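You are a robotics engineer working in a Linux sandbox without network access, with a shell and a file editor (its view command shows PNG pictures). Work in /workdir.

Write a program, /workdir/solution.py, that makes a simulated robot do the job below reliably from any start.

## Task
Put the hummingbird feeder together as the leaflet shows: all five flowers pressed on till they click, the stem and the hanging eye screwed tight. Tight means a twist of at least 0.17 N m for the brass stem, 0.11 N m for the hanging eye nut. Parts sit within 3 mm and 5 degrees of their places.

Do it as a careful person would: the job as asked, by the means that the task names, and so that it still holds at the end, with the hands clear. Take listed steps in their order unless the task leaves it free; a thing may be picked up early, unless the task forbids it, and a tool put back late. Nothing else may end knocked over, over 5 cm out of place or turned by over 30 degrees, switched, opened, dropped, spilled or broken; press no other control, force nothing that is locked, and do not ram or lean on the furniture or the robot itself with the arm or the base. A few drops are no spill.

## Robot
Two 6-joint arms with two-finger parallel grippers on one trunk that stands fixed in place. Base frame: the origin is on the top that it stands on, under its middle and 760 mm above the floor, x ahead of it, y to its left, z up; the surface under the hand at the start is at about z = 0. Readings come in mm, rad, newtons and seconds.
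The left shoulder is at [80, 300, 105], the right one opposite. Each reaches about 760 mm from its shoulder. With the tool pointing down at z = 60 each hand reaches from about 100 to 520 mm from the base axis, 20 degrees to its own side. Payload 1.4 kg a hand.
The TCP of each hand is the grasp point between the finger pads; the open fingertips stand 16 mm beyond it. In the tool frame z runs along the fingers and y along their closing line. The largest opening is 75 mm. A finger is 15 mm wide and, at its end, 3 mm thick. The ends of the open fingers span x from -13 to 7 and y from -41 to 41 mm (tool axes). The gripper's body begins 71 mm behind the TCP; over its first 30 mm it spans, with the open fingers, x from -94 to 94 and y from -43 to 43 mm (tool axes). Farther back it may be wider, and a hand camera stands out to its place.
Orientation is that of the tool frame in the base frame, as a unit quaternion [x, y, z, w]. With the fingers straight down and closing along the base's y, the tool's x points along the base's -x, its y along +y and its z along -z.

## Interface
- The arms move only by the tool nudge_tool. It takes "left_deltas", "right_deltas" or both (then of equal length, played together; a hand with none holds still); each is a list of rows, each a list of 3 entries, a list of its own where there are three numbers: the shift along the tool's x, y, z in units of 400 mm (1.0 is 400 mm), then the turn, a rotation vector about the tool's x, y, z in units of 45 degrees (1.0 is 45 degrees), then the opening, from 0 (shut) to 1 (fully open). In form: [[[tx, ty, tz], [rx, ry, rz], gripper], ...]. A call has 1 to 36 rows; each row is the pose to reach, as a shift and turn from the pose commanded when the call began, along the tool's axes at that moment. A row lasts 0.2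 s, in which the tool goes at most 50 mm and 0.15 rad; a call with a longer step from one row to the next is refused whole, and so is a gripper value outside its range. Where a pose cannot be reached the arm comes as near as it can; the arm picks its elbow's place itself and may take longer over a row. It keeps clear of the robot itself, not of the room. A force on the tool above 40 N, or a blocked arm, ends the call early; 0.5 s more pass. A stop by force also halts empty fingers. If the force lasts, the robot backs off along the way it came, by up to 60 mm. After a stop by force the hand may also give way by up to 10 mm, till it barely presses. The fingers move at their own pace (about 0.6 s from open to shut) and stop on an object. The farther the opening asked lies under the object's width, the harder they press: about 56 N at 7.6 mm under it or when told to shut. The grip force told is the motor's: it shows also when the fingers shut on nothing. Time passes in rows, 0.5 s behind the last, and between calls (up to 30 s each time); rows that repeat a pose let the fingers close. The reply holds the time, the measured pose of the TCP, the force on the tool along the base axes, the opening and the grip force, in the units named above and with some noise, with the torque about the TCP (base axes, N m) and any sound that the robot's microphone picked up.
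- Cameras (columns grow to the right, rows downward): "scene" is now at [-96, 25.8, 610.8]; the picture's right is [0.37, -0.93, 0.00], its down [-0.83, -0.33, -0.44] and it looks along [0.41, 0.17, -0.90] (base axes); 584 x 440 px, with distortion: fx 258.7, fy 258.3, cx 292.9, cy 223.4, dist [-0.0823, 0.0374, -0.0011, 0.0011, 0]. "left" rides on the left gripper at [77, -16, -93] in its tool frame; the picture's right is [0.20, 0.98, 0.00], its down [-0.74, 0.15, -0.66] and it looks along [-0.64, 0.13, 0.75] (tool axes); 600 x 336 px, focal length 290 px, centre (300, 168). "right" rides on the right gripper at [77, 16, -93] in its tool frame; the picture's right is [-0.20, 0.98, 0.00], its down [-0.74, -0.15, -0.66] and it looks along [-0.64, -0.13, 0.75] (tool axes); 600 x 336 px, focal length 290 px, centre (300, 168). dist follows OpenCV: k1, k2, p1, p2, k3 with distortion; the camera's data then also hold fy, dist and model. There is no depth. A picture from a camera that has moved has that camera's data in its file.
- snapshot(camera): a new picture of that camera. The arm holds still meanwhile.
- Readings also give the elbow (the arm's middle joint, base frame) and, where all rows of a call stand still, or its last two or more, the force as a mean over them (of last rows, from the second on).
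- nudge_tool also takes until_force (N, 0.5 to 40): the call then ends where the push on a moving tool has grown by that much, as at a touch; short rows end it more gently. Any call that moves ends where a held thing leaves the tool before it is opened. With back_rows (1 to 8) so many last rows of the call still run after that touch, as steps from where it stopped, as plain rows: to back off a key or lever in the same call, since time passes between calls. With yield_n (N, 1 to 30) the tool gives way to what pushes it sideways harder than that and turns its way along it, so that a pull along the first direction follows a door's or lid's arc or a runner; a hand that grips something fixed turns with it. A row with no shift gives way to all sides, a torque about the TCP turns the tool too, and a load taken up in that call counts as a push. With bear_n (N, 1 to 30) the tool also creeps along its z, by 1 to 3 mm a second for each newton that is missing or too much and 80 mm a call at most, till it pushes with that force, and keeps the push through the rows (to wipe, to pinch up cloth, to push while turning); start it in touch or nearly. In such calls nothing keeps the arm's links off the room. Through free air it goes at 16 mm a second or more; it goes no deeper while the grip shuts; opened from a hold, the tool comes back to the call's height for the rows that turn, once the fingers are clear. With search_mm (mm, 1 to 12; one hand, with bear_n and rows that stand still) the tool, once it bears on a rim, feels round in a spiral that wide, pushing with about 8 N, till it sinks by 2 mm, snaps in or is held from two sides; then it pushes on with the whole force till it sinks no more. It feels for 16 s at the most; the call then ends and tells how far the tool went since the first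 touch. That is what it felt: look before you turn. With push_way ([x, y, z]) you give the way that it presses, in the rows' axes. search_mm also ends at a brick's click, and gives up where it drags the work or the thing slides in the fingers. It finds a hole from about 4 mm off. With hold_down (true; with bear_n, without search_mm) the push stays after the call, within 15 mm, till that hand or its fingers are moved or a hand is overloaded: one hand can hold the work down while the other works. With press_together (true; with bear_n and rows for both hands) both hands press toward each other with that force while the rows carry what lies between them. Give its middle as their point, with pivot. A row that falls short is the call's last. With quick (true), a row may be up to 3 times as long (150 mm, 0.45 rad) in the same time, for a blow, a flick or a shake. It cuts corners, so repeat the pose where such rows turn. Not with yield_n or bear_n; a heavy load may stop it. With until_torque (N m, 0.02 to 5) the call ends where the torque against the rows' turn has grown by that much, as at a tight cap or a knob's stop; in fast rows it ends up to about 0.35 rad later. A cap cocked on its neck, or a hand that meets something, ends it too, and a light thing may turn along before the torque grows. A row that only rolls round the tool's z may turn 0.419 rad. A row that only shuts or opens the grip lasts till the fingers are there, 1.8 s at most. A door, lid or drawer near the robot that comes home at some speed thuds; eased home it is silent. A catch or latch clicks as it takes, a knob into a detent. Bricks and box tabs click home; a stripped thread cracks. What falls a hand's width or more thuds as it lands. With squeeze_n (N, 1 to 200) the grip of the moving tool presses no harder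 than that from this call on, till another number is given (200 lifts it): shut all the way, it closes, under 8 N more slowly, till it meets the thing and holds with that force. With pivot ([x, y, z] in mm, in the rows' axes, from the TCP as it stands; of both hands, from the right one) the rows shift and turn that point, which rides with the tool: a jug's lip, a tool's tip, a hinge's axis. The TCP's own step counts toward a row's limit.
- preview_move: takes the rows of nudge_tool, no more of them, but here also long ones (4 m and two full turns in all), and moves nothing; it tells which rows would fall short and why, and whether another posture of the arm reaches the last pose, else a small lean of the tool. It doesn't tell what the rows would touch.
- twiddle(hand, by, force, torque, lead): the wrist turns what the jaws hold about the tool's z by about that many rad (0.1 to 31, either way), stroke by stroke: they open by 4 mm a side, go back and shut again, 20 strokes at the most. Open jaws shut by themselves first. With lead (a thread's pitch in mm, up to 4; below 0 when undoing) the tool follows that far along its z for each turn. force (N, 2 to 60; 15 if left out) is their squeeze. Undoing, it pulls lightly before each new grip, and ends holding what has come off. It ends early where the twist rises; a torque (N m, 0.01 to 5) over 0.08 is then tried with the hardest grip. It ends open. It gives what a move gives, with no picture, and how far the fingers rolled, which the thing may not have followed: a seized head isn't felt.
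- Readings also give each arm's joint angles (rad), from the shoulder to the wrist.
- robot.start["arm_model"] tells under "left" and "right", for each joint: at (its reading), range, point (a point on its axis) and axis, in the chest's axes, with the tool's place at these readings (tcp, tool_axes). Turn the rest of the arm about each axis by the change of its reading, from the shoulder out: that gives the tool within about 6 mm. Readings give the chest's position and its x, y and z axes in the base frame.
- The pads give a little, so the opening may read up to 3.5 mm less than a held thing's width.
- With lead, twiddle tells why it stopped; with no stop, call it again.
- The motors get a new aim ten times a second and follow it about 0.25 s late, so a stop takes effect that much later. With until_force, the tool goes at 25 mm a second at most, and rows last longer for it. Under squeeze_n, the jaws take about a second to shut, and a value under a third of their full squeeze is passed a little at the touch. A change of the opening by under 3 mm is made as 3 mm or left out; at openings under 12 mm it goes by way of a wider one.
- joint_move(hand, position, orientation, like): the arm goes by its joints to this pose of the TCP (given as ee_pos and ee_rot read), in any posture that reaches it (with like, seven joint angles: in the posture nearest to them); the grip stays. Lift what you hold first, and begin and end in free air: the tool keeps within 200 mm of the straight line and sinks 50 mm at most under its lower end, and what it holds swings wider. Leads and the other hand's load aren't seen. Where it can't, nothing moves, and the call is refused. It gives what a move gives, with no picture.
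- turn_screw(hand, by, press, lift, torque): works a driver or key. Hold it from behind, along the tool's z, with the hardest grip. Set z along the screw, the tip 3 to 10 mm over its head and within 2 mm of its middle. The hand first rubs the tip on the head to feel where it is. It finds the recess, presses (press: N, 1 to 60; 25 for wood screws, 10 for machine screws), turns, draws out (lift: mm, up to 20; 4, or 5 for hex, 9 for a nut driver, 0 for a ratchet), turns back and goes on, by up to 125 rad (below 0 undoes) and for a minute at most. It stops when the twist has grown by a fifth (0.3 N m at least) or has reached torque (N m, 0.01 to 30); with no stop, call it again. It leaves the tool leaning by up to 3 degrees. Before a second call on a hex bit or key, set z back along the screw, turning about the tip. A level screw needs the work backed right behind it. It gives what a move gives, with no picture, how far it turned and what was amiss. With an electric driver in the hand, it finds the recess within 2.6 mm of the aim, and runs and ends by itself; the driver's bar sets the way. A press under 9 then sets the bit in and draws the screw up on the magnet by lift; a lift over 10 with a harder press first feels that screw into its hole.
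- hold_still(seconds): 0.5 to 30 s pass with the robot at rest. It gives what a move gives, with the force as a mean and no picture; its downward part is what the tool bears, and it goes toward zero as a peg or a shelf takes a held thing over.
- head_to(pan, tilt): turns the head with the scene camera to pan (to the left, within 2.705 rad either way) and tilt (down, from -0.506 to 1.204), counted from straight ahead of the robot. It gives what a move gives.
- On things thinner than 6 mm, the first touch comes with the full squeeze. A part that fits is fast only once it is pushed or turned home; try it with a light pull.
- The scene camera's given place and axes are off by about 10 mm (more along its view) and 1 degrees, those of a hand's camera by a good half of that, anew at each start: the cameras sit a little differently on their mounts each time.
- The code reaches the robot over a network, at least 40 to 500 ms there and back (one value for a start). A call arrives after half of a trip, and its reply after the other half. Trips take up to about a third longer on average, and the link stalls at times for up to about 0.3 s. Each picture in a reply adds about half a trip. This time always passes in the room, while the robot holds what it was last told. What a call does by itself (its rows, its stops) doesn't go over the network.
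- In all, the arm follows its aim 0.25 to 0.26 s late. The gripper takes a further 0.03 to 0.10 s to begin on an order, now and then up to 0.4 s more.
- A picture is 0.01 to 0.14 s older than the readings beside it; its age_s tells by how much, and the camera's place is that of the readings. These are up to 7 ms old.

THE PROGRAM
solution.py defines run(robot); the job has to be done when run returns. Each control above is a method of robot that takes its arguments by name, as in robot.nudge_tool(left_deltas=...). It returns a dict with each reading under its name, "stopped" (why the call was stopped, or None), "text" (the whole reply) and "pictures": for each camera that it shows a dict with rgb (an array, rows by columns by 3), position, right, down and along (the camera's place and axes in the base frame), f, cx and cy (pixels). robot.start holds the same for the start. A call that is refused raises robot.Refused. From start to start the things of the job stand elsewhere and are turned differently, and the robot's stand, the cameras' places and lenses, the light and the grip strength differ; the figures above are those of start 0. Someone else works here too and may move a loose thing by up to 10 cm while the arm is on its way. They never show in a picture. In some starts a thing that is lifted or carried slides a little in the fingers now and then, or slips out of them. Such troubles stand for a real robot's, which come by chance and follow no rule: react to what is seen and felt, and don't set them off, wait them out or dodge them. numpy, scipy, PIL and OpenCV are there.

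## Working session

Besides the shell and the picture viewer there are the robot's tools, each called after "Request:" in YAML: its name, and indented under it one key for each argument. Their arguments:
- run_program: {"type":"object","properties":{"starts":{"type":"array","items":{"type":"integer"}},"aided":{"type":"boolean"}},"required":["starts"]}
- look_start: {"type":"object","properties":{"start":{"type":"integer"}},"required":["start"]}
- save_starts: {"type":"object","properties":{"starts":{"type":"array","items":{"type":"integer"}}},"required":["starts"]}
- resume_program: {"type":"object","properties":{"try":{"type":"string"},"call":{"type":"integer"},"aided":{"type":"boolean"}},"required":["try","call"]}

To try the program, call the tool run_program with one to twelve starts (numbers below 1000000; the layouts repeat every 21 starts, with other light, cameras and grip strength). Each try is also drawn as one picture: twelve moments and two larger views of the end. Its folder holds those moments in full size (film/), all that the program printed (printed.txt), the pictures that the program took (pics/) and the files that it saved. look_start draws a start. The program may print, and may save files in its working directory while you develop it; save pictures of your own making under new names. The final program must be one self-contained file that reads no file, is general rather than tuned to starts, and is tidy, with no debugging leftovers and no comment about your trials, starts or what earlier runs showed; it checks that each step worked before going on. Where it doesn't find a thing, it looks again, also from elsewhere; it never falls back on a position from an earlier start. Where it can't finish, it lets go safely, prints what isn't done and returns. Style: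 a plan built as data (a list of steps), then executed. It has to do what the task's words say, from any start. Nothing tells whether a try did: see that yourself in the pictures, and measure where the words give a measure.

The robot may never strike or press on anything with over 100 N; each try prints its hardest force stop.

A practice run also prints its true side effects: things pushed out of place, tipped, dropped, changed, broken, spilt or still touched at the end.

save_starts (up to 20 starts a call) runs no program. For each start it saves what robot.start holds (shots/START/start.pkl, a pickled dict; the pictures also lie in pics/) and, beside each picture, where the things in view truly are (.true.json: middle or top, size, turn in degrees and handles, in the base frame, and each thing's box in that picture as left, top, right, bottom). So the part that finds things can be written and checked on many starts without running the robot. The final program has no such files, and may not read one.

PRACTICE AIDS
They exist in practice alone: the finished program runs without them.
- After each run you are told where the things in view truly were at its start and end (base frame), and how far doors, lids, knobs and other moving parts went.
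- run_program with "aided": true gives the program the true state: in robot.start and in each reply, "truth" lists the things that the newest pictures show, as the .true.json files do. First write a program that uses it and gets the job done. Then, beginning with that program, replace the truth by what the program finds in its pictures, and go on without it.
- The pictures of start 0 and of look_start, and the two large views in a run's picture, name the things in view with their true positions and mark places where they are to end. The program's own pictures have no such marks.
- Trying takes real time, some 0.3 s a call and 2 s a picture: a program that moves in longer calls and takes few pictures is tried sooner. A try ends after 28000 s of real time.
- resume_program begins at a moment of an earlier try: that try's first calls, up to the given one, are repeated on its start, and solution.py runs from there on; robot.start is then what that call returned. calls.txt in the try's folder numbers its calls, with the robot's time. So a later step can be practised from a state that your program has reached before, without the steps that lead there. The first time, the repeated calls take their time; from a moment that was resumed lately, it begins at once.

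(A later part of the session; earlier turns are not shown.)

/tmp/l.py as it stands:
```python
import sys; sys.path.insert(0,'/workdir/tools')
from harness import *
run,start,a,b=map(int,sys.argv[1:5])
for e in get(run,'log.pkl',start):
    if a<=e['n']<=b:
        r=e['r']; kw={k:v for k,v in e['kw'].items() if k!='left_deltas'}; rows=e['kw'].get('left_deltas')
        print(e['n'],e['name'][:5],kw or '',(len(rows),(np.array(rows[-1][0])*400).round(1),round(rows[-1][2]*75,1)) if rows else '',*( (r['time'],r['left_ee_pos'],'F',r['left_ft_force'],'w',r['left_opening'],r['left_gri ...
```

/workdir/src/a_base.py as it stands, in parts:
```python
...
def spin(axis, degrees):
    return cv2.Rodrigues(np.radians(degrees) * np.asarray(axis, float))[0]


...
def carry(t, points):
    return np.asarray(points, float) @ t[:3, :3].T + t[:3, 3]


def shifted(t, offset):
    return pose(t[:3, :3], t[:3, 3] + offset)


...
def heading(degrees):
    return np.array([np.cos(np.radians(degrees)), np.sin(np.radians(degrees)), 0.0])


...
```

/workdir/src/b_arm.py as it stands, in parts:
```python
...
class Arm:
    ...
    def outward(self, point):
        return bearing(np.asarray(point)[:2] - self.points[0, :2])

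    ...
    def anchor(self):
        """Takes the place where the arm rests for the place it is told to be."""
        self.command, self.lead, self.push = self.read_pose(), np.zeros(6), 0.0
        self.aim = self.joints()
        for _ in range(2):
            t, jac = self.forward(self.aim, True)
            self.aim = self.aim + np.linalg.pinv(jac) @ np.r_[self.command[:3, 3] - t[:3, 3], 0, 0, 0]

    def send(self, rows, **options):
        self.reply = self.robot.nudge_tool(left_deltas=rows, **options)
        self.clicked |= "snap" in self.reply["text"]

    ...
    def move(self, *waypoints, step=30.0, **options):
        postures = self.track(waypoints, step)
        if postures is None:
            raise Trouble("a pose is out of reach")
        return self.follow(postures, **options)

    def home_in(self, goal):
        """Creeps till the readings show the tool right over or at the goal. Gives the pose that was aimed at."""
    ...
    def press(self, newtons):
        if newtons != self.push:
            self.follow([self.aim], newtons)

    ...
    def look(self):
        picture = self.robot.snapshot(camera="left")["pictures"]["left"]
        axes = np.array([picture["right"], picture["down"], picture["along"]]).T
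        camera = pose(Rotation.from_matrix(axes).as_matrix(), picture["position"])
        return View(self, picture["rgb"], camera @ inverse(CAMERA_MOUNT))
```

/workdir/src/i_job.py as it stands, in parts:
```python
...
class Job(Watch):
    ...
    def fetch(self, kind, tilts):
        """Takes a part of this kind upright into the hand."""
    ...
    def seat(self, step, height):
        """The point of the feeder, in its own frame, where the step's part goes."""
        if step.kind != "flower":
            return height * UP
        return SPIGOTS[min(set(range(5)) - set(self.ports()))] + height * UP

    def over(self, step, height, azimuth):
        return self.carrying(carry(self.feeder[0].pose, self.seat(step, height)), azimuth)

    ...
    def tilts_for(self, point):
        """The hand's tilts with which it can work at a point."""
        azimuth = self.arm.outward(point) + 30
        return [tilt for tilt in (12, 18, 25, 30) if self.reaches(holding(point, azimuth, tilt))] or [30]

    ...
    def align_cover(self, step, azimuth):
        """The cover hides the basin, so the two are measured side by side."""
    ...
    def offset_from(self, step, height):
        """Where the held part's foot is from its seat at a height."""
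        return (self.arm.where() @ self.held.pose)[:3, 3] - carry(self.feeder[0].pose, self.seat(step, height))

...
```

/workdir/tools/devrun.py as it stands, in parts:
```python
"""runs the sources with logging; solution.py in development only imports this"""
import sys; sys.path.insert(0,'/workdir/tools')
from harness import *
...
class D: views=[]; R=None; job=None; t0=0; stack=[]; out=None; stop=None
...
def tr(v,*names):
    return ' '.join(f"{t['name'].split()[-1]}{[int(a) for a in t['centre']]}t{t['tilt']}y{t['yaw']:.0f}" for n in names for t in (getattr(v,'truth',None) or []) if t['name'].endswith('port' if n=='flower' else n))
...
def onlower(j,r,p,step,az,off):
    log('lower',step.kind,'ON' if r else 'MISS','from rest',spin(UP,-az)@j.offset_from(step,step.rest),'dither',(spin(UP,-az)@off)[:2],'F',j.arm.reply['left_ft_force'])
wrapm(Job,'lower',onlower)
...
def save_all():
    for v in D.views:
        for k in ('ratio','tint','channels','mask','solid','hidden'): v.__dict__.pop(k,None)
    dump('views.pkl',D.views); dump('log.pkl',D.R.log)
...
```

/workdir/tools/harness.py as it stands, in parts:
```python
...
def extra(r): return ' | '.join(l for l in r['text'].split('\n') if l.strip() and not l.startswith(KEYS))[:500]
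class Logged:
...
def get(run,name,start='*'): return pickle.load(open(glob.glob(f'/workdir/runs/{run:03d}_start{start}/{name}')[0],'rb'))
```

```bash
cd /workdir; for d in runs/03[45]_*; do echo $d; stat -c '%w %y' $d/dev.txt; cut -c1-170 $d/dev.txt; done
```

```text
runs/034_start9
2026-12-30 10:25:25.548389416 +0000 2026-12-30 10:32:47.420410540 +0000
[32] calibrated 33 [ 1.54 -0.61 -0.55  1.1  -2.52 -0.05 -3.34  5.56 -5.38 -0.07 -0.49  0.63 -0.15 -1.15]
[32] survey flower[222, 206, 4]l0; flower[283, 267, 4]l0; flower[222, 267, 4]l0; flower[283, 206, 4]l0; flower[222, 145, 4]l0; cup[355, 242, 4]l0; basin[269, -139, 0]l0; 
[34]   fit pick basin s0.00 [ 255.2 -143.     0. ] lean 0.0 yaw 0 marks  | basin[297, -70, 35]t0y7
[34] TROUBLE the basin is not where it was in do>stand_basin>fetch>pick | taken
[65] survey flower[223, 206, 4]l0; flower[223, 143, 4]l0; flower[222, 266, 4]l0; flower[283, 206, 4]l0; flower[282, 266, 4]l0; nut[286, 145, 4]l0; basin[303, -67, 0]l0; c
[67]   fit pick basin s0.97 [303.1 -65.4   0. ] lean 0.0 yaw 0 marks  | basin[297, -70, 35]t0y7
[72] picked basin az -3 tilt 25 w 23.5 grip [-1.1  0.   8.9]
[75] put_down basin [190. -25.   0.] lean 0 tilt 23
[79]   fit sight_feeder basin s0.97 [188.1 -16.7   1. ] lean 0.0 yaw -9 marks  | basin[183, -21, 35]t0y-1
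[79] inspect  views 1
[79] DONE stand the basin within reach t 210.1 real 260 basin[183, -21, 35]t0y-1 basin[183, -21, 35]t0y-1
[81]   fit pick cover s0.97 [286.4 426.2   0. ] lean 0.0 yaw 1 marks d3d2d1d4d0 | cover[284, 421, 15]t0y-89
[86] picked cover az -28 tilt 12 w 27.5 grip [-1.2  0.   7.5]
[89]   fit sight_held cover s0.77 [293.1  27.3  85.5] lean 0.6 yaw -69 marks d2d3d1d4d0 | cover[288, 22, 100]t1y-159
[89]   held grip [-2.  -0.1  7.9] axis [-0.2  -0.   -0.98]
[89]   fit sight_feeder basin s0.77 [187.9 -16.5   1. ] lean 0.0 yaw -9 marks  | basin[183, -21, 35]t0y-1
[92]   fit sight_held cover s0.77 [188.3 -15.5  67.3] lean 0.2 yaw -69 marks d2d3d1d0 | cover[183, -20, 81]t1y-159
[92]   held grip [-2.  -0.1  7.9] axis [-0.2  -0.   -0.98]
[96]   home miss [ 0.32  0.28 -0.45] bias [0.71 0.75] calls 4
[99] lower cover MISS from rest [ 0.1  -1.13 21.22] dither [0. 0.] F [1.3, -0.2, 17.9]
[102]   fit sight_held cover s0.73 [294.2  27.   89.5] lean 1.0 yaw -69 marks d2d3d1d4d0 | cover[289, 22, 104]t0y-159
[102]   held grip [-2.  -0.1  7.4] axis [-0.19  0.   -0.98]
[102]   fit sight_feeder basin s0.76 [187.5 -16.1   1. ] lean 0.0 yaw -9 marks  | basin[182, -20, 35]t0y-1
[105]   fit sight_held cover s0.75 [186.5 -14.4  67.4] lean 0.2 yaw -69 marks d2d3d1d0 | cover[182, -19, 81]t1y-159
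[105]   held grip [-2.  -0.1  7.4] axis [-0.19  0.   -0.98]
[107]   home miss [ 0.13 -0.36  0.13] bias [ 0.37 -0.91] calls 2
[110] lower cover MISS from rest [ 0.09 -2.01 21.37] dither [0. 0.] F [1.3, -1.6, 16.8]
[113]   fit sight_held cover s0.75 [293.   27.8  85.1] lean 0.3 yaw -69 marks d2d3d1d4d0 | cover[288, 23, 99]t1y-159
[113]   held grip [-1.9 -0.1  7.3] axis [-0.19 -0.   -0.98]
[113]   fit sight_feeder basin s0.78 [187.5 -15.8   1. ] lean 0.0 yaw -9 marks  | basin[182, -20, 35]t0y-1
[116]   fit sight_held cover s0.77 [187.5 -15.4  68.3] lean 0.2 yaw -69 marks d2d3d1d0 | cover[182, -19, 81]t1y-159
[116]   held grip [-2.  -0.1  7.2] axis [-0.19 -0.   -0.98]
[119]   home miss [-0.35  0.17  0.63] bias [ 0.13 -0.75] calls 3
[122] lower cover ON from rest [ 0.55 -1.51  0.47] dither [ 2.2 -0. ] F [1.6, -1.0, 4.0]
[127]   fit sight_feeder feeder s0.83 [187.3 -16.7   1. ] lean 0.6 yaw -69 marks d2d3d1d0 | basin[182, -20, 35]t0y-1
[127] inspect f-f-f-f-f- views 1
[127] DONE lay the cover on the basin t 315.4 real 442 cover[182, -20, 43]t0y-159 basin[182, -20, 35]t0y-1
runs/035_start15
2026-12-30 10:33:45.008413293 +0000 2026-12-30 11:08:34.193083696 +0000
[32] calibrated 34 [ 0.59  0.07 -0.58  1.81  0.73  0.73 -1.14 -4.15 -0.38 -0.23 -0.35 -1.25 -0.09 -0.67]
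[32] survey basin[298, -130, 0]l0; flower[272, 143, 4]l0; flower[270, 265, 4]l0; flower[330, 266, 4]l0; flower[319, 186, 4]l0; cup[404, 241, 4]l0; flower[401, 122, 4]l0; 
[34]   fit pick basin s0.95 [ 298.8 -130.4    0. ] lean 0.0 yaw 0 marks  | basin[293, -133, 35]t0y12
[39] picked basin az 1 tilt 25 w 23.0 grip [-0.4 -0.   9.3]
[42] put_down basin [190. -25.   0.] lean 0 tilt 23
[46]   fit sight_feeder basin s0.98 [184.8 -15.9   0.7] lean 0.0 yaw -8 marks  | basin[181, -19, 35]t0y4
[46] inspect  views 1
[46] DONE stand the basin within reach t 139.4 real 185 basin[181, -19, 35]t0y4 basin[181, -19, 35]t0y4
[48]   fit pick cover s0.90 [315.5 443.2   0. ] lean 0.0 yaw -26 marks d4d0d3d1d2 | cover[316, 440, 15]t0y171
[53] picked cover az 16 tilt 12 w 27.5 grip [-1.9  0.   7.8]
[56]   fit sight_held cover s0.70 [290.2  25.9  86.6] lean 0.1 yaw -139 marks d3d1d2d4d0 | cover[287, 22, 101]t0y58
[56]   held grip [-2.3  0.   7.5] axis [-0.19 -0.01 -0.98]
[56]   fit sight_feeder basin s0.85 [184.7 -16.4   0.7] lean 0.0 yaw -8 marks  | basin[181, -19, 35]t0y4
[59]   fit sight_held cover s0.61 [185.  -15.9  64.9] lean 0.3 yaw -140 marks d3d2d4 | cover[181, -18, 79]t1y58
[59]   held grip [-2.4  0.   7.4] axis [-0.19 -0.01 -0.98]
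[62]   home miss [ 0.31  0.3  -0.02] bias [-0.58  1.39] calls 3
[65] lower cover MISS from rest [-1.08 -0.68 21.1 ] dither [0. 0.] F [0.4, -0.2, 14.6]
[68]   fit sight_held cover s0.68 [290.3  25.7  86.3] lean 0.3 yaw -140 marks d3d4d1d2d0 | cover[287, 23, 100]t1y58
[68]   held grip [-2.3 -0.   7.4] axis [-0.19 -0.01 -0.98]
[68]   fit sight_feeder basin s0.89 [183.7 -16.9   0.7] lean 0.0 yaw -8 marks  | basin[181, -19, 35]t0y4
[71]   fit sight_held cover s0.61 [184.4 -15.8  66.6] lean 0.2 yaw -140 marks d3d2d4d1 | cover[181, -19, 81]t1y58
[71]   held grip [-2.3  0.   7.5] axis [-0.19 -0.01 -0.98]
[75]   home miss [ 0.   -0.08  0.44] bias [0.66 1.75] calls 4
[78] lower cover MISS from rest [-1.57  1.02 20.43] dither [0. 0.] F [0.8, -1.1, 16.1]
[81]   fit sight_held cover s0.71 [289.6  23.9  86.4] lean 0.9 yaw -139 marks d3d2d1d4d0d4 | cover[286, 21, 101]t1y58
[81]   held grip [-2.3 -0.1  7. ] axis [-0.18 -0.   -0.98]
[81]   fit sight_feeder basin s0.89 [184.3 -16.7   0.7] lean 0.0 yaw -8 marks  | basin[181, -19, 35]t0y4
[84]   fit sight_held cover s0.64 [184.2 -16.2  67.2] lean 0.2 yaw -139 marks d3d2d4d1 | cover[181, -19, 81]t0y58
[84]   held grip [-2.4  0.   7. ] axis [-0.18 -0.   -0.98]
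[86]   home miss [ 0.44 -0.02  2.66] bias [-0.11 -0.38] calls 2
[88] lower cover MISS from rest [ 2.7  -0.55 32.56] dither [2.2 0. ] F [0.7, -1.0, 9.7]
[91]   fit sight_held cover s0.72 [288.6  25.9  87.5] lean 0.6 yaw -139 marks d3d4d2d1d0 | cover[286, 23, 101]t1y59
[91]   held grip [-2.3  0.   7. ] axis [-0.18 -0.   -0.98]
[91]   fit sight_feeder basin s0.91 [183.9 -16.9   0.7] lean 0.0 yaw -8 marks  | basin[181, -19, 35]t0y4
[94]   fit sight_held cover s0.67 [185.6 -17.5  66.9] lean 0.3 yaw -139 marks d3d2d1d4 | cover[182, -20, 81]t1y58
[94]   held grip [-2.3  0.   7. ] axis [-0.18 -0.   -0.98]
[96]   home miss [ 0.17 -0.38 -1.14] bias [0.35 0.32] calls 2
[99] lower cover MISS from rest [-0.99  0.05 20.76] dither [-2.2  0. ] F [0.0, -0.6, 15.9]
[102]   fit sight_held cover s0.69 [290.5  24.6  86.5] lean 0.3 yaw -139 marks d3d2d4d1d0 | cover[287, 21, 101]t1y58
[102]   held grip [-2.3  0.   7. ] axis [-0.18 -0.   -0.98]
[102]   fit sight_feeder basin s0.87 [184.7 -16.6   0.7] lean 0.0 yaw -8 marks  | basin[181, -19, 35]t0y4
[105]   fit sight_held cover s0.64 [184.3 -17.6  67.9] lean 0.1 yaw -139 marks d3d2d4d1 | cover[180, -20, 82]t0y58
[105]   held grip [-2.3  0.   7. ] axis [-0.17 -0.   -0.98]
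[109]   home miss [ 0.98 -0.25  0.3 ] bias [-0.98  0.92] calls 4
[111] lower cover MISS from rest [-0.26  1.41 32.7 ] dither [1.1  1.91] F [3.0, -4.7, 9.9]
[114]   fit sight_held cover s0.70 [291.   24.8  88.9] lean 0.0 yaw -139 marks d3d4d2d1d0 | cover[288, 21, 103]t0y58
[114]   held grip [-2.3  0.   7. ] axis [-0.18 -0.   -0.98]
[114]   fit sight_feeder basin s0.91 [183.8 -16.9   0.7] lean 0.0 yaw -8 marks  | basin[181, -19, 35]t0y4
[117]   fit sight_held cover s0.62 [183.  -17.4  64.8] lean 0.1 yaw -139 marks d3d2d1d4 | cover[179, -20, 79]t1y58
[117]   held grip [-2.3  0.   7. ] axis [-0.18 -0.   -0.98]
[121]   home miss [ 0.42 -0.18  1.76] bias [ 0.21 -1.61] calls 4
[123] lower cover MISS from rest [ 0.08 -2.68 32.45] dither [-1.1  -1.91] F [0.0, 0.1, 8.4]
[126]   fit sight_held cover s0.70 [289.8  24.   86.2] lean 0.3 yaw -139 marks d3d1d2d4d0 | cover[286, 20, 100]t1y59
[126]   held grip [-2.3  0.   7. ] axis [-0.17 -0.   -0.98]
[126]   fit sight_feeder basin s0.84 [184.2 -16.7   0.7] lean 0.0 yaw -8 marks  | basin[181, -19, 35]t0y4
[129]   fit sight_held cover s0.64 [183.8 -16.3  67.6] lean 0.1 yaw -139 marks d3d2d1d4 | cover[180, -19, 82]t0y58
[129]   held grip [-2.3  0.   7. ] axis [-0.17 -0.   -0.98]
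[133]   home miss [ 0.15 -0.34  0.95] bias [0.28 0.42] calls 4
[136] lower cover MISS from rest [-1.41  1.29 20.51] dither [-1.1   1.91] F [-1.0, -0.1, 16.2]
[139]   fit sight_held cover s0.65 [289.5  24.7  86.1] lean 0.4 yaw -140 marks d3d2d4d1d0 | cover[286, 21, 100]t0y58
[139]   held grip [-2.3  0.   6.9] axis [-0.17 -0.01 -0.99]
[139]   fit sight_feeder basin s0.90 [184.3 -15.7   0.7] lean 0.0 yaw -8 marks  | basin[180, -18, 35]t0y4
[142]   fit sight_held cover s0.59 [185.2 -16.5  69.5] lean 0.4 yaw -139 marks d3d2d4d1 | cover[181, -19, 84]t0y58
[142]   held grip [-2.3  0.   7. ] axis [-0.17 -0.01 -0.99]
[146]   home miss [-0.16 -0.53 -0.08] bias [-0.95  0.89] calls 4
[148] lower cover MISS from rest [ 1.52 -2.26 32.38] dither [ 1.1  -1.91] F [1.3, -2.5, 9.3]
[151]   fit sight_held cover s0.65 [290.9  25.4  87.6] lean 0.3 yaw -139 marks d3d4d2d1d0 | cover[288, 22, 102]t0y58
[151]   held grip [-2.3  0.   6.9] axis [-0.17 -0.01 -0.99]
[151]   fit sight_feeder basin s0.90 [183.7 -16.3   0.7] lean 0.0 yaw -8 marks  | basin[180, -18, 35]t0y4
[154]   fit sight_held cover s0.60 [183.1 -16.6  66.9] lean 0.3 yaw -139 marks d3d2d4d1 | cover[179, -19, 81]t1y59
[154]   held grip [-2.3  0.   6.9] axis [-0.16 -0.   -0.99]
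[158]   home miss [ 0.88 -0.12  2.45] bias [-0.1  -0.66] calls 4
[160] lower cover MISS from rest [ 4.31 -1.38 32.65] dither [4.2 0. ] F [0.3, -1.1, 8.8]
[163]   fit sight_held cover s0.67 [289.2  26.8  88. ] lean 0.3 yaw -139 marks d3d2d4d1d0 | cover[286, 23, 102]t1y59
[163]   held grip [-2.2  0.   6.9] axis [-0.17 -0.   -0.99]
[163]   fit sight_feeder basin s0.91 [184.2 -15.8   0.7] lean 0.0 yaw -8 marks  | basin[180, -18, 35]t0y4
[166]   fit sight_held cover s0.62 [184.2 -14.9  66.2] lean 0.5 yaw -139 marks d3d2d4d1 | cover[180, -18, 80]t1y58
[166]   held grip [-2.3  0.   7. ] axis [-0.17 -0.   -0.99]
[170]   home miss [ 0.54  0.   -0.64] bias [0.51 1.06] calls 4
[172] lower cover MISS from rest [-3.6  -0.15 32.52] dither [-4.2  0. ] F [0.6, -3.3, 7.2]
[175]   fit sight_held cover s0.69 [290.4  25.8  86.6] lean 0.3 yaw -139 marks d3d4d1d2d0 | cover[287, 22, 101]t1y59
[175]   held grip [-2.2 -0.   6.9] axis [-0.17 -0.   -0.99]
[175]   fit sight_feeder basin s0.95 [184.1 -15.9   0.7] lean 0.0 yaw -8 marks  | basin[180, -18, 35]t0y4
[178]   fit sight_held cover s0.59 [184.8 -14.9  68.4] lean 0.1 yaw -139 marks d3d2d4d1 | cover[181, -17, 83]t0y58
[178]   held grip [-2.2  0.   6.9] axis [-0.16 -0.   -0.99]
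[182]   home miss [ 0.24 -0.35  0.73] bias [ 1.32 -0.03] calls 4
[184] lower cover MISS from rest [ 2.47  4.02 32.55] dither [2.1  3.64] F [-0.2, -1.3, 9.4]
[187]   fit sight_held cover s0.66 [290.7  25.4  87.4] lean 0.3 yaw -139 marks d3d4d2d1d0 | cover[287, 22, 101]t0y58
[187]   held grip [-2.2 -0.   6.9] axis [-0.16 -0.   -0.99]
[187]   fit sight_feeder basin s0.93 [184.3 -16.    0.7] lean 0.0 yaw -8 marks  | basin[180, -18, 35]t0y4
[190]   fit sight_held cover s0.59 [183.1 -16.1  66.6] lean 0.2 yaw -139 marks d3d2d4d1 | cover[180, -19, 81]t1y58
[190]   held grip [-2.2  0.   6.9] axis [-0.16 -0.   -0.99]
[191]   home miss [-0.35 -0.26 -0.75] bias [0. 0.] calls 1
[193] lower cover MISS from rest [-2.09 -3.4  32.61] dither [-2.1  -3.64] F [0.8, 0.1, 7.5]
[196]   fit sight_held cover s0.67 [290.5  25.6  85.7] lean 0.2 yaw -139 marks d3d2d4d1d0 | cover[287, 22, 100]t1y58
[196]   held grip [-2.2 -0.   6.9] axis [-0.16 -0.   -0.99]
[196]   fit sight_feeder basin s0.91 [184.5 -15.8   0.7] lean 0.0 yaw -8 marks  | basin[180, -18, 35]t0y4
[199]   fit sight_held cover s0.59 [183.8 -15.9  66.5] lean 0.4 yaw -139 marks d3d2d4d1 | cover[180, -19, 81]t1y59
[199]   held grip [-2.2  0.   6.8] axis [-0.16 -0.   -0.99]
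[200]   home miss [-0.22 -0.21  0.13] bias [0. 0.] calls 1
[202] lower cover MISS from rest [-1.37  3.84 32.65] dither [-2.1   3.64] F [1.1, -4.4, 10.4]
[205]   fit sight_held cover s0.64 [292.   25.5  89.2] lean 0.5 yaw -139 marks d3d4d2d1d0 | cover[288, 22, 104]t0y59
[205]   held grip [-2.2 -0.   6.8] axis [-0.16 -0.   -0.99]
[205]   fit sight_feeder basin s0.90 [184.6 -15.8   0.7] lean 0.0 yaw -8 marks  | basin[180, -18, 35]t0y4
[208]   fit sight_held cover s0.58 [182.8 -14.3  64.9] lean 0.5 yaw -139 marks d3d2d4d1 | cover[179, -17, 79]t1y58
[208]   held grip [-2.2  0.   6.9] axis [-0.16 -0.   -0.99]
[212]   home miss [-0.56  1.07 -0.63] bias [-0.1  -0.12] calls 4
[214] lower cover MISS from rest [ 2.55 -4.07 32.55] dither [ 2.1  -3.64] F [0.6, -0.9, 7.8]
[215] TROUBLE the cover does not go on in do>set_on | 
[219] put_down cover [317.24 444.47   0.  ] lean 0 tilt 9
[250] survey flower[272, 143, 4]l0; flower[270, 265, 4]l0; flower[331, 266, 4]l0; flower[320, 187, 4]l0; basin[185, -16, 0]l0; cup[404, 241, 4]l0; stem[366, 176, 17]l92; 
[252]   fit pick basin s0.00 [193.1 -21.9   0. ] lean 0.0 yaw 0 marks  | basin[141, -102, 35]t0y5
[252] TROUBLE the basin is not where it was in do>stand_basin>fetch>pick | taken
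[283] survey flower[270, 265, 4]l0; flower[331, 266, 4]l0; flower[319, 186, 4]l0; flower[272, 143, 4]l0; flower[403, 122, 4]l0; basin[146, -100, 0]l0; stem[366, 176, 17]l
[285]   fit pick basin s0.95 [ 144.7 -101.     0. ] lean 0.0 yaw 0 marks  | basin[141, -102, 35]t0y5
[288] TROUBLE the fingers do not get down beside the basin in do>stand_basin>fetch>pick | 
[319] survey flower[403, 122, 4]l0; flower[270, 265, 4]l0; flower[272, 143, 4]l0; flower[331, 266, 4]l0; basin[146, -99, 0]l0; flower[320, 187, 4]l0; nut[335, 143, 4]l0; 
[321]   fit pick basin s0.97 [ 144.5 -100.2    0. ] lean 0.0 yaw 0 marks  | basin[141, -102, 35]t0y5
[326] picked basin az -55 tilt 25 w 23.0 grip [ 0.3  0.  11. ]
[329] put_down basin [190. -25.   0.] lean 0 tilt 23
[333]   fit sight_feeder basin s0.98 [187.4 -16.5   1.2] lean 0.0 yaw 64 marks  | basin[184, -19, 35]t0y68
[333] inspect  views 1
[333] DONE stand the basin within reach t 800.5 real 1369 basin[184, -19, 35]t0y68 basin[184, -19, 35]t0y68
[335]   fit pick cover s0.86 [314.1 447.    0. ] lean 0.0 yaw 32 marks d1d2d3d0d4 | cover[315, 442, 15]t0y157
[340] picked cover az -70 tilt 12 w 27.5 grip [-1.1  0.   7.7]
[343]   fit sight_held cover s0.68 [292.9  27.3  86.9] lean 0.2 yaw 4 marks d1d2d0d4d3 | cover[289, 24, 101]t0y130
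[343]   held grip [-1.7 -0.   7.8] axis [-0.21 -0.   -0.98]
[343]   fit sight_feeder basin s0.88 [187.4 -16.4   1.2] lean 0.0 yaw 64 marks  | basin[184, -19, 35]t0y68
[346]   fit sight_held cover s0.61 [187.8 -17.6  68.2] lean 0.2 yaw 3 marks d1d0d2d4 | cover[184, -20, 83]t0y129
[346]   held grip [-1.8 -0.   7.8] axis [-0.21 -0.   -0.98]
[347]   home miss [ 0.   -0.15  0.19] bias [0. 0.] calls 1
[350] lower cover MISS from rest [-0.63 -1.08 20.3 ] dither [0. 0.] F [0.4, -1.4, 15.7]
[353]   fit sight_held cover s0.67 [291.9  25.   87.8] lean 0.3 yaw 4 marks d1d2d0d4d3 | cover[289, 22, 102]t1y129
[353]   held grip [-1.8 -0.   7.8] axis [-0.21 -0.   -0.98]
[353]   fit sight_feeder basin s0.88 [187.1 -16.6   1.2] lean 0.0 yaw 64 marks  | basin[183, -19, 35]t0y68
[356]   fit sight_held cover s0.62 [188.1 -16.5  66.1] lean 0.2 yaw 4 marks d1d0d2d4 | cover[184, -19, 80]t1y129
[356]   held grip [-1.8 -0.   7.9] axis [-0.21 -0.   -0.98]
[359]   home miss [-0.27 -0.16  1.72] bias [-0.44  0.01] calls 3
[362] lower cover MISS from rest [-1.15 -0.78 20.23] dither [0. 0.] F [0.5, 0.4, 15.1]
[365]   fit sight_held cover s0.61 [293.2  25.3  86.8] lean 0.2 yaw 4 marks d1d2d0d4d3 | cover[290, 22, 101]t1y129
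[365]   held grip [-1.7 -0.   7.9] axis [-0.21 -0.   -0.98]
[365]   fit sight_feeder basin s0.88 [187.4 -16.3   1.2] lean 0.0 yaw 64 marks  | basin[183, -19, 35]t0y68
[368]   fit sight_held cover s0.62 [187.5 -16.6  68.1] lean 0.1 yaw 4 marks d1d0d2d4 | cover[184, -19, 82]t0y129
[368]   held grip [-1.8 -0.   7.9] axis [-0.21 -0.   -0.98]
[372]   home miss [ 1.15 -0.47  0.7 ] bias [ 0.29 -0.86] calls 4
[374] lower cover MISS from rest [ 4.28 -1.55 31.83] dither [ 2.2 -0. ] F [1.6, -1.1, 8.5]
[377]   fit sight_held cover s0.66 [294.6  25.7  89.8] lean 0.3 yaw 4 marks d1d2d0d4d3 | cover[291, 22, 104]t0y129
[377]   held grip [-1.7 -0.   7.9] axis [-0.21 -0.   -0.98]
[377]   fit sight_feeder basin s0.90 [187.7 -16.6   1.2] lean 0.0 yaw 64 marks  | basin[183, -19, 35]t0y68
[380]   fit sight_held cover s0.63 [186.5 -17.5  66.7] lean 0.1 yaw 4 marks d1d0d2d4 | cover[183, -20, 81]t1y129
[380]   held grip [-1.7 -0.   8. ] axis [-0.21 -0.   -0.98]
[384]   home miss [-0.47 -0.12 -1.86] bias [ 0.23 -0.21] calls 4
[387] lower cover MISS from rest [-0.91 -0.67 20.02] dither [-2.2  0. ] F [0.6, -0.9, 17.0]
[390]   fit sight_held cover s0.73 [294.1  24.2  88.2] lean 0.3 yaw 4 marks d1d2d0d3d4d2 | cover[291, 21, 102]t1y129
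[390]   held grip [-1.6 -0.1  7.8] axis [-0.21 -0.   -0.98]
[390]   fit sight_feeder basin s0.92 [187.5 -16.3   1.2] lean 0.0 yaw 64 marks  | basin[183, -19, 35]t0y68
[393]   fit sight_held cover s0.63 [187.4 -16.8  66.7] lean 0.1 yaw 4 marks d1d0d2d4 | cover[183, -20, 81]t1y129
[393]   held grip [-1.7 -0.   8. ] axis [-0.21 -0.   -0.98]
[396]   home miss [ 0.13  0.3  -0.63] bias [ 0.27 -0.87] calls 3
[398] lower cover MISS from rest [ 1.84  2.95 31.96] dither [1.1  1.91] F [0.4, -3.4, 10.5]
[401]   fit sight_held cover s0.65 [292.8  25.2  87.9] lean 0.3 yaw 3 marks d1d2d0d4d3 | cover[289, 22, 102]t1y129
[401]   held grip [-1.7 -0.   7.9] axis [-0.21 -0.   -0.98]
[401]   fit sight_feeder basin s0.89 [187.3 -16.2   1.2] lean 0.0 yaw 64 marks  | basin[183, -19, 35]t0y68
[404]   fit sight_held cover s0.64 [187.5 -15.7  68. ] lean 0.2 yaw 4 marks d1d0d2d4 | cover[184, -18, 83]t1y129
[404]   held grip [-1.7  0.   8. ] axis [-0.21 -0.   -0.98]
[406]   home miss [ 0.23  0.27 -2.  ] bias [-0.1   1.08] calls 2
[408] lower cover MISS from rest [-1.12 -1.38 31.93] dither [-1.1  -1.91] F [1.3, -0.5, 8.6]
[411]   fit sight_held cover s0.67 [294.6  25.2  87.7] lean 0.3 yaw 4 marks d1d2d0d4d3 | cover[291, 22, 102]t0y129
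[411]   held grip [-1.7 -0.   8. ] axis [-0.21 -0.   -0.98]
[411]   fit sight_feeder basin s0.84 [187.9 -16.3   1.2] lean 0.0 yaw 64 marks  | basin[183, -19, 35]t0y68
[414]   fit sight_held cover s0.59 [187.2 -17.6  68.8] lean 0.2 yaw 4 marks d1d0d2 | cover[183, -20, 83]t0y129
[414]   held grip [-1.7 -0.   7.9] axis [-0.21  0.   -0.98]
[417]   home miss [0.1  0.36 0.98] bias [ 1.4  -2.09] calls 3
[419] lower cover MISS from rest [ 0.07  2.23 32.12] dither [-1.1   1.91] F [0.7, -2.7, 10.4]
[422]   fit sight_held cover s0.64 [293.6  26.3  86.4] lean 0.4 yaw 4 marks d1d2d0d3d4 | cover[290, 23, 100]t1y129
[422]   held grip [-1.7 -0.   8. ] axis [-0.21 -0.   -0.98]
[422]   fit sight_feeder basin s0.87 [187.7 -16.5   1.2] lean 0.0 yaw 64 marks  | basin[183, -19, 35]t0y68
[425]   fit sight_held cover s0.62 [186.7 -16.1  66.5] lean 0.4 yaw 4 marks d1d0d2d4 | cover[183, -19, 81]t1y129
[425]   held grip [-1.7  0.   8. ] axis [-0.21 -0.   -0.98]
[429]   home miss [1.11 0.24 2.27] bias [-1.09  1.37] calls 4
[432] lower cover MISS from rest [-0.89 -2.12 20.38] dither [ 1.1  -1.91] F [0.9, -1.1, 15.9]
[435]   fit sight_held cover s0.65 [292.1  25.6  87.4] lean 0.3 yaw 4 marks d1d2d0d3d4 | cover[289, 22, 102]t1y129
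[435]   held grip [-1.7 -0.   8. ] axis [-0.21 -0.   -0.98]
[435]   fit sight_feeder basin s0.86 [187.5 -16.2   1.2] lean 0.0 yaw 64 marks  | basin[183, -19, 35]t0y68
[438]   fit sight_held cover s0.60 [188.  -16.1  68.2] lean 0.0 yaw 4 marks d1d0d2d4 | cover[184, -18, 83]t1y129
[438]   held grip [-1.7  0.   8. ] axis [-0.21 -0.   -0.98]
[439]   home miss [0.09 0.15 1.21] bias [0. 0.] calls 1
[441] lower cover MISS from rest [ 3.91  0.24 31.74] dither [4.2 0. ] F [0.8, -2.1, 10.2]
[444]   fit sight_held cover s0.73 [293.2  27.4  89.1] lean 0.4 yaw 4 marks d1d2d0d3d4d2 | cover[290, 24, 103]t1y129
[444]   held grip [-1.5 -0.3  7.7] axis [-0.22 -0.   -0.98]
[444]   fit sight_feeder basin s0.91 [187.4 -16.5   1.2] lean 0.0 yaw 64 marks  | basin[183, -19, 35]t0y68
[447]   fit sight_held cover s0.63 [187.3 -17.   68.4] lean 0.3 yaw 4 marks d1d0d2d4 | cover[184, -19, 83]t0y129
[447]   held grip [-1.7  0.   8. ] axis [-0.21 -0.   -0.98]
[449]   home miss [ 0.11  0.12 -1.8 ] bias [-0.81 -0.43] calls 2
[451] lower cover MISS from rest [-4.3  -0.92 31.96] dither [-4.2  0. ] F [1.6, -1.3, 8.9]
[454]   fit sight_held cover s0.68 [294.6  26.5  89.1] lean 0.3 yaw 4 marks d1d2d0d3d4 | cover[291, 23, 103]t0y129
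[454]   held grip [-1.6 -0.   8. ] axis [-0.21 -0.   -0.98]
[454]   fit sight_feeder basin s0.88 [187.3 -16.4   1.2] lean 0.0 yaw 64 marks  | basin[183, -19, 35]t0y68
[457]   fit sight_held cover s0.63 [186.  -16.7  65.7] lean 0.4 yaw 4 marks d1d0d2d4 | cover[183, -19, 80]t1y130
[457]   held grip [-1.6  0.   8. ] axis [-0.21 -0.   -0.98]
[461]   home miss [-1.28 -0.28 -0.04] bias [0.82 0.95] calls 4
[463] lower cover MISS from rest [ 2.12  4.09 31.82] dither [2.1  3.64] F [-1.2, 0.0, 7.0]
[466]   fit sight_held cover s0.69 [294.   26.5  86.5] lean 0.4 yaw 4 marks d1d2d0d3d4 | cover[290, 23, 101]t1y129
[466]   held grip [-1.6 -0.   7.9] axis [-0.21  0.   -0.98]
[466]   fit sight_feeder basin s0.86 [187.6 -16.5   1.2] lean 0.0 yaw 64 marks  | basin[183, -19, 35]t0y68
[469]   fit sight_held cover s0.64 [186.2 -16.4  69.2] lean 0.2 yaw 4 marks d1d0d2d4 | cover[182, -19, 84]t0y129
[469]   held grip [-1.6  0.   8. ] axis [-0.21  0.   -0.98]
[473]   home miss [-0.78 -0.59  0.48] bias [ 0.44 -0.16] calls 4
[475] lower cover MISS from rest [-1.01 -2.79 31.94] dither [-2.1  -3.64] F [0.8, -1.8, 9.4]
[478]   fit sight_held cover s0.67 [292.2  28.1  88. ] lean 0.4 yaw 4 marks d1d2d3d0d4 | cover[288, 25, 102]t1y130
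[478]   held grip [-1.5 -0.   7.9] axis [-0.21  0.   -0.98]
[478]   fit sight_feeder basin s0.90 [187.7 -16.3   1.2] lean 0.0 yaw 64 marks  | basin[183, -19, 35]t0y68
[481]   fit sight_held cover s0.64 [188.9 -17.8  66.4] lean 0.4 yaw 4 marks d1d0d2d4 | cover[185, -20, 81]t1y129
[481]   held grip [-1.6  0.   8. ] axis [-0.21 -0.   -0.98]
[485]   home miss [ 0.34 -0.28 -0.67] bias [-0.1  -0.93] calls 4
[487] lower cover MISS from rest [-0.88  2.67 32.08] dither [-2.1   3.64] F [3.0, -4.5, 9.6]
[490]   fit sight_held cover s0.67 [292.   25.6  87. ] lean 0.5 yaw 3 marks d1d2d3d0d4 | cover[289, 22, 101]t1y129
[490]   held grip [-1.5 -0.   8. ] axis [-0.21 -0.   -0.98]
[490]   fit sight_feeder basin s0.88 [186.6 -16.8   1.2] lean 0.0 yaw 64 marks  | basin[183, -19, 35]t0y68
[493]   fit sight_held cover s0.65 [186.6 -17.5  68. ] lean 0.2 yaw 4 marks d1d0d2 | cover[182, -20, 82]t0y129
[493]   held grip [-1.6 -0.   7.9] axis [-0.21  0.   -0.98]
[497]   home miss [-0.63  0.84 -0.78] bias [ 0.63 -0.76] calls 4
[499] lower cover MISS from rest [ 2.58 -3.09 32.04] dither [ 2.1  -3.64] F [1.5, -3.9, 10.9]
[500] TROUBLE the cover does not go on in do>set_on | 
[504] put_down cover [317.24 444.47   0.  ] lean 0 tilt 12
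```

```bash
cd /workdir; python3 /tmp/l.py 35 15 59 66 | cut -c1-140; python3 /tmp/l.py 35 15 286 289 | cut -c1-140; cat > solution.py <<'EOF'
import sys; sys.path.insert(0,'/workdir/tools')
from devrun import *
def run(robot):
    D.R=Logged(robot); D.t0=time.time(); D.out=open('dev.txt','w')
    j,D.R.n=get(35,'job1.ck',15); j.arm.robot=D.R; a=j.arm; step=PLAN[1]
    point=carry(j.feeder[0].pose,j.seat(step,100)); j.fetch('cover',j.tilts_for(point)); az=a.outward(point)
    def rep(tag): print(tag,'t',a.reply['time'],'off',spin(UP,-az)@j.offset_from(step,step.rest),'F',a.reply['left_ft_force'],extra(a.reply)[:260])
    try:
      for mode,off in (('own',(-1,0)),('search',(-1,0)),('own',(3,0)),('search',(3,0)),('own',(-2,2.5))):
        j.align_cover(step,az)
        start=a.home_in(shifted(j.over(step,step.entry+2,az),spin(UP,az)@[*off,0]))
        a.move(shifted(start,-10*UP),step=1.5); a.press(3); rep(f'== {mode} {off}')
        if mode=='search':
            for _ in range(2):
                a.press(0); way=(-a.command[:3,:3].T@UP).tolist()
                a.send([[[0,0,0],[0,0,0],0.0]]*2,bear_n=8,search_mm=4,push_way=way); a.anchor(); rep('  search')
                if j.offset_from(step,step.rest)[2]<5: break
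        else:
            for r in (0,4,7,10,13,10):
                h=j.offset_from(step,step.rest)[2]
                if h<4: break
                base=shifted(start,(j.over(step,step.rest+h-4,az)[2,3]-start[2,3])*UP)
                a.move(*[shifted(base,r*heading(t)*min(1,t/90,(810-t)/90)) for t in range(45,811,45)] if r else [shifted(base,-10*UP)],step=12,push=2); rep(f'  wiggle {r}')
        a.press(0); a.move(j.over(step,step.entry+HOVER+3,az),step=4,settle=True); v=a.look(); print('  after',tr(v,'basin','cover'))
    finally: save_all()
EOF
```

```text
59 snaps {'camera': 'left'}  taken
60 nudge  (3, array([-3. , -0.2,  3.2]), 0.0) 172.9 [179.1, -13.6, 94.7] F [-1.7, 2.8, -2.4] w 27.5 27.2 
61 nudge  (2, array([ 3.9, -1.3, -2.3]), 0.0) 174.1 [178.6, -13.7, 94.9] F [0.7, -2.1, -0.3] w 27.5 27.6 
62 nudge  (2, array([ 0.7,  1.2, -0.2]), 0.0) 175.2 [178.8, -12.5, 93.5] F [0.4, -4.7, 0.9] w 27.5 27.3 
63 nudge  (8, array([ 3.2,  0.1, 14.6]), 0.0) 177.6 [178.6, -12.2, 86.8] F [0.2, 0.2, 1.1] w 27.5 27.0 
64 nudge  (3, array([4.2, 0.6, 5.3]), 0.0) 178.9 [177.9, -11.3, 81.5] F [-0.3, 0.7, 1.8] w 27.5 27.8 
65 nudge  (10, array([ 4.7, -0.2, 24.5]), 0.0) 181.6 [177.1, -11.6, 79.5] F [0.4, -0.2, 14.6] w 27.5 27.2 
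66 nudge  (26, array([-14.2,  -0.9, -47.9]), 0.0) 187.6 [179.1, -13.8, 99.3] F [1.6, -1.0, -0.7] w 27.5 27.2 
286 nudge  (6, array([-1.4, -5.2, -4.3]), 37.4) 700.2 [136.8, -97.8, 92.1] F [0.2, 1.7, -0.5] w 40.0 0.0 
287 nudge  (7, array([22.5,  1.3, 50.1]), 37.4) 702.4 [136.6, -99.2, 48.4] F [0.4, -0.2, 1.3] w 37.0 0.1 
288 nudge  (3, array([3.2, 0.1, 7.3]), 37.4) 703.7 [136.3, -100.0, 40.5] F [-0.4, 0.0, 2.2] w 37.0 0.0 
289 nudge  (2, array([0, 0, 0]), 51.0) 705.0 [136.0, -99.3, 38.9] F [0.5, 0.4, 1.7] w 51.0 0.1 
```

Request:
resume_program:
  try: "runs/035_start15"
  call: 46
  aided: true

```text
start 15: the program ran to its end; ended at 402 s after 94 calls; force stops 1, the hardest at 97 N; side effects: hf cover is still touched; picture: runs/036_start15/film.png
truly, at the start (base frame, mm): feeder basin middle [293.0, -133.0, 35.0], turned 12.0 degrees; feeder cover middle [316.0, 440.0, 15.0], turned 171.0 degrees; ant moat cup middle [400.0, 237.0, 18.0], turned -90.0 degrees; yellow flower port middle [268.0, 262.0, 13.0], turned 0.0 degrees; yellow flower port middle [397.0, 118.0, 13.0], turned 121.0 degrees; yellow flower port middle [268.0, 140.0, 13.0], turned 0.0 degrees; yellow flower port middle [328.0, 262.0, 13.0], turned 0.0 degrees; yellow flower port middle [316.0, 183.0, 13.0], turned 173.0 degrees; brass stem middle [407.0, 189.0, 16.0], turned 20.0 degrees; hanging eye nut middle [330.0, 140.0, 24.0], turned 0.0 degrees; cup of rice middle [340.0, -330.0, 26.0], turned 0.0 degrees; tray of feeder parts middle [340.0, 202.0, 8.0], turned -90.0 degrees; cream jug middle [500.0, -420.0, 73.0], turned -160.0 degrees; walnut middle [334.0, -480.0, 23.0], turned 90.0 degrees; nut bowl middle [310.0, -480.0, 21.0], turned 0.0 degrees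; hummingbird feeder leaflet middle [618.0, 204.0, 133.0], turned -84.0 degrees
truly, at the end (base frame, mm): feeder basin middle [179.0, -15.0, 35.0], turned 1.0 degrees; feeder cover middle [177.0, -19.0, 85.0], turned 147.0 degrees; yellow flower port middle [268.0, 262.0, 13.0], turned 0.0 degrees; yellow flower port middle [268.0, 140.0, 13.0], turned 0.0 degrees; yellow flower port middle [328.0, 262.0, 13.0], turned 0.0 degrees; yellow flower port middle [316.0, 183.0, 13.0], turned 173.0 degrees; brass stem middle [407.0, 189.0, 16.0], turned 20.0 degrees; hanging eye nut middle [330.0, 140.0, 24.0], turned 0.0 degrees; cup of rice middle [340.0, -330.0, 26.0], turned 0.0 degrees; cream jug middle [500.0, -420.0, 73.0], turned -160.0 degrees; walnut middle [334.0, -480.0, 23.0], turned 90.0 degrees; nut bowl middle [310.0, -480.0, 21.0], turned 0.0 degrees; juice glass middle [592.0, -120.0, 54.0], turned -90.0 degrees; tray of feeder parts middle [340.0, 202.0, 8.0], turned -90.0 degrees; citrus press middle [593.0, -120.0, 111.0], turned -90.0 degrees; nutcracker middle [385.0, -650.0, 39.0], turned -90.0 degrees
truly, parts that move: wire bail turns from 0 (shut) to 115 (open) degrees: 0 at the start, 0 to 0 on the way, 0 at the end
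basin[180, -17, 35]t0y4 cover[180, -17, 85]t0y144
== search (-1, 0) t 218.8 off [-1.19  0.91 19.44] F [-0.7, -0.3, 1.1] 
  search t 228.2 off [ 0.97 -3.    1.33] F [-2.0, 1.9, 0.1] the left tool went since the first touch: [-4.2, -1.0, 1.6] | stops so far: 1, the hardest at 97 N | stopped in row 2 (left hand): the force on the tool passed its limit at 97 N (the readings are from after the stop); the commanded pose is now the measured one
  after basin[178, -18, 35]t0y4 cover[182, -16, 79]t3y148
== own (3, 0) t 255.6 off [ 2.73 -0.2  31.98] F [0.6, -2.5, 8.2] stops so far: 1, the hardest at 97 N
  wiggle 0 t 256.7 off [ 2.85 -0.66 31.6 ] F [0.4, -2.5, 11.3] stops so far: 1, the hardest at 97 N
  wiggle 4 t 261.3 off [ 3.91 -1.33 32.15] F [-0.9, 3.0, 1.6] stops so far: 1, the hardest at 97 N
  wiggle 7 t 265.8 off [ 5.35  0.83 32.42] F [0.7, 1.2, 3.5] stops so far: 1, the hardest at 97 N
  wiggle 10 t 270.4 off [ 9.26  2.19 32.49] F [2.4, -1.6, 3.3] stops so far: 1, the hardest at 97 N
  wiggle 13 t 274.9 off [ 2.04  0.6  23.27] F [-0.2, 2.7, -2.6] stops so far: 1, the hardest at 97 N
  wiggle 10 t 279.4 off [ 0.28 -1.6  12.62] F [1.3, 0.2, -1.5] stops so far: 1, the hardest at 97 N
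  after basin[178, -20, 35]t0y3 cover[178, -20, 85]t0y148
== search (3, 0) t 308.1 off [ 3.78 -0.52 32.03] F [1.1, -2.2, 8.3] stops so far: 1, the hardest at 97 N
  search t 326.7 off [ 5.29  0.07 32.  ] F [1.0, -1.3, 9.8] the left tool went since the first touch: [-0.3, -0.3, 0.0] | stops so far: 1, the hardest at 97 N
  search t 343.6 off [ 5.89 -0.35 31.98] F [-1.3, 1.9, 9.9] the left tool went since the first touch: [-0.4, -0.2, 0.0] | stops so far: 1, the hardest at 97 N
  after basin[178, -20, 35]t0y3 cover[180, -25, 76]t1y148
== own (-2, 2.5) t 370.8 off [-1.22  1.54 31.92] F [1.5, -1.4, 9.1] stops so far: 1, the hardest at 97 N
  wiggle 0 t 372.0 off [-1.15  1.17 31.92] F [1.4, -1.1, 11.8] stops so far: 1, the hardest at 97 N
  wiggle 4 t 376.5 off [-0.87  3.14 32.27] F [0.1, 2.4, 1.3] stops so far: 1, the hardest at 97 N
  wiggle 7 t 381.0 off [-2.33 -0.03 24.2 ] F [0.2, 1.0, -2.2] stops so far: 1, the hardest at 97 N
  wiggle 10 t 385.6 off [-4.2   1.39 15.58] F [1.1, 0.3, -1.2] stops so far: 1, the hardest at 97 N
  wiggle 13 t 390.1 off [-2.51  1.62  8.41] F [-0.1, 3.5, -2.6] stops so far: 1, the hardest at 97 N
  wiggle 10 t 394.6 off [-4.33  1.26  0.98] F [0.2, 0.7, -1.2] stops so far: 1, the hardest at 97 N
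  after basin[179, -15, 35]t0y1 cover[177, -19, 85]t1y147
```

```bash
cd /workdir; head -12 runs/036_start15/printed.txt | cut -c1-150; grep "fit sight_held\|held grip" runs/036_start15/dev.txt | cut -c1-140
```

```text
== own (-1, 0) t 179.0 off [-1.39  0.09 21.38] F [0.2, -1.2, 3.4] 
  wiggle 0 t 180.4 off [-0.97 -0.8  20.62] F [1.7, -3.5, 12.5] 
  wiggle 4 t 184.9 off [-1.61 -0.03 10.74] F [2.5, 0.2, 0.5] 
  wiggle 7 t 189.5 off [-2.87 -0.56  1.6 ] F [0.8, 1.6, -2.4] 
  after basin[180, -17, 35]t0y4 cover[180, -17, 85]t0y144
== search (-1, 0) t 218.8 off [-1.19  0.91 19.44] F [-0.7, -0.3, 1.1] 
  search t 228.2 off [ 0.97 -3.    1.33] F [-2.0, 1.9, 0.1] the left tool went since the first touch: [-4.2, -1.0, 1.6] | stops so far: 1, the hardest
  after basin[178, -18, 35]t0y4 cover[182, -16, 79]t3y148
== own (3, 0) t 255.6 off [ 2.73 -0.2  31.98] F [0.6, -2.5, 8.2] stops so far: 1, the hardest at 97 N
  wiggle 0 t 256.7 off [ 2.85 -0.66 31.6 ] F [0.4, -2.5, 11.3] stops so far: 1, the hardest at 97 N
  wiggle 4 t 261.3 off [ 3.91 -1.33 32.15] F [-0.9, 3.0, 1.6] stops so far: 1, the hardest at 97 N
  wiggle 7 t 265.8 off [ 5.35  0.83 32.42] F [0.7, 1.2, 3.5] stops so far: 1, the hardest at 97 N
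[342]   fit sight_held cover s0.67 [293.3  25.5  85.3] lean 0.2 yaw 18 marks d1d0d4d2d3 | cover[290, 22, 100]t1y143
[342]   held grip [-1.2  0.   7.1] axis [-0.2  -0.   -0.98]
[345]   fit sight_held cover s0.60 [185.  -16.6  69. ] lean 0.2 yaw 18 marks d1d0d4d3 | cover[182, -19, 83]t0y143
[345]   held grip [-1.2  0.   7.2] axis [-0.2  -0.01 -0.98]
[359]   fit sight_held cover s0.69 [289.6  25.6  87.3] lean 0.9 yaw 19 marks d1d0d4d3d2d2 | cover[286, 22, 102]t1y144
[359]   held grip [-1.4  0.   7.2] axis [-0.19 -0.   -0.98]
[362]   fit sight_held cover s0.63 [184.2 -14.6  67.7] lean 0.5 yaw 19 marks d1d0d4d3 | cover[180, -17, 82]t1y144
[362]   held grip [-1.3  0.   7.2] axis [-0.19 -0.01 -0.98]
[374]   fit sight_held cover s0.68 [290.3  28.   87.6] lean 1.1 yaw 22 marks d1d0d4d3d2d2 | cover[287, 24, 102]t2y148
[374]   held grip [-1.8  0.   7.4] axis [-0.21 -0.   -0.98]
[377]   fit sight_held cover s0.61 [180.8 -14.9  68.1] lean 0.4 yaw 22 marks d1d0d4d3 | cover[176, -17, 83]t1y147
[377]   held grip [-1.8 -0.   7.4] axis [-0.21 -0.   -0.98]
[393]   fit sight_held cover s0.69 [287.4  26.1  88.9] lean 0.2 yaw 22 marks d1d0d4d3d2 | cover[284, 23, 103]t1y147
[393]   held grip [-1.9 -0.   7.3] axis [-0.21 -0.   -0.98]
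[396]   fit sight_held cover s0.61 [182.  -16.8  67.3] lean 0.4 yaw 22 marks d1d0d4d3 | cover[179, -19, 82]t1y148
[396]   held grip [-1.9 -0.   7.4] axis [-0.21 -0.   -0.98]
[409]   fit sight_held cover s0.66 [280.9  38.   73.7] lean 5.0 yaw 22 marks d1d0d3d4 | cover[278, 33, 88]t5y147
[409]   held grip [-1.8 -0.1  7.1] axis [-0.22 -0.   -0.97]
[412]   fit sight_held cover s0.59 [181.8 -15.8  67.2] lean 0.5 yaw 22 marks d1d0d4d3 | cover[178, -19, 82]t1y148
[412]   held grip [-1.8 -0.   7.2] axis [-0.22 -0.   -0.98]
```

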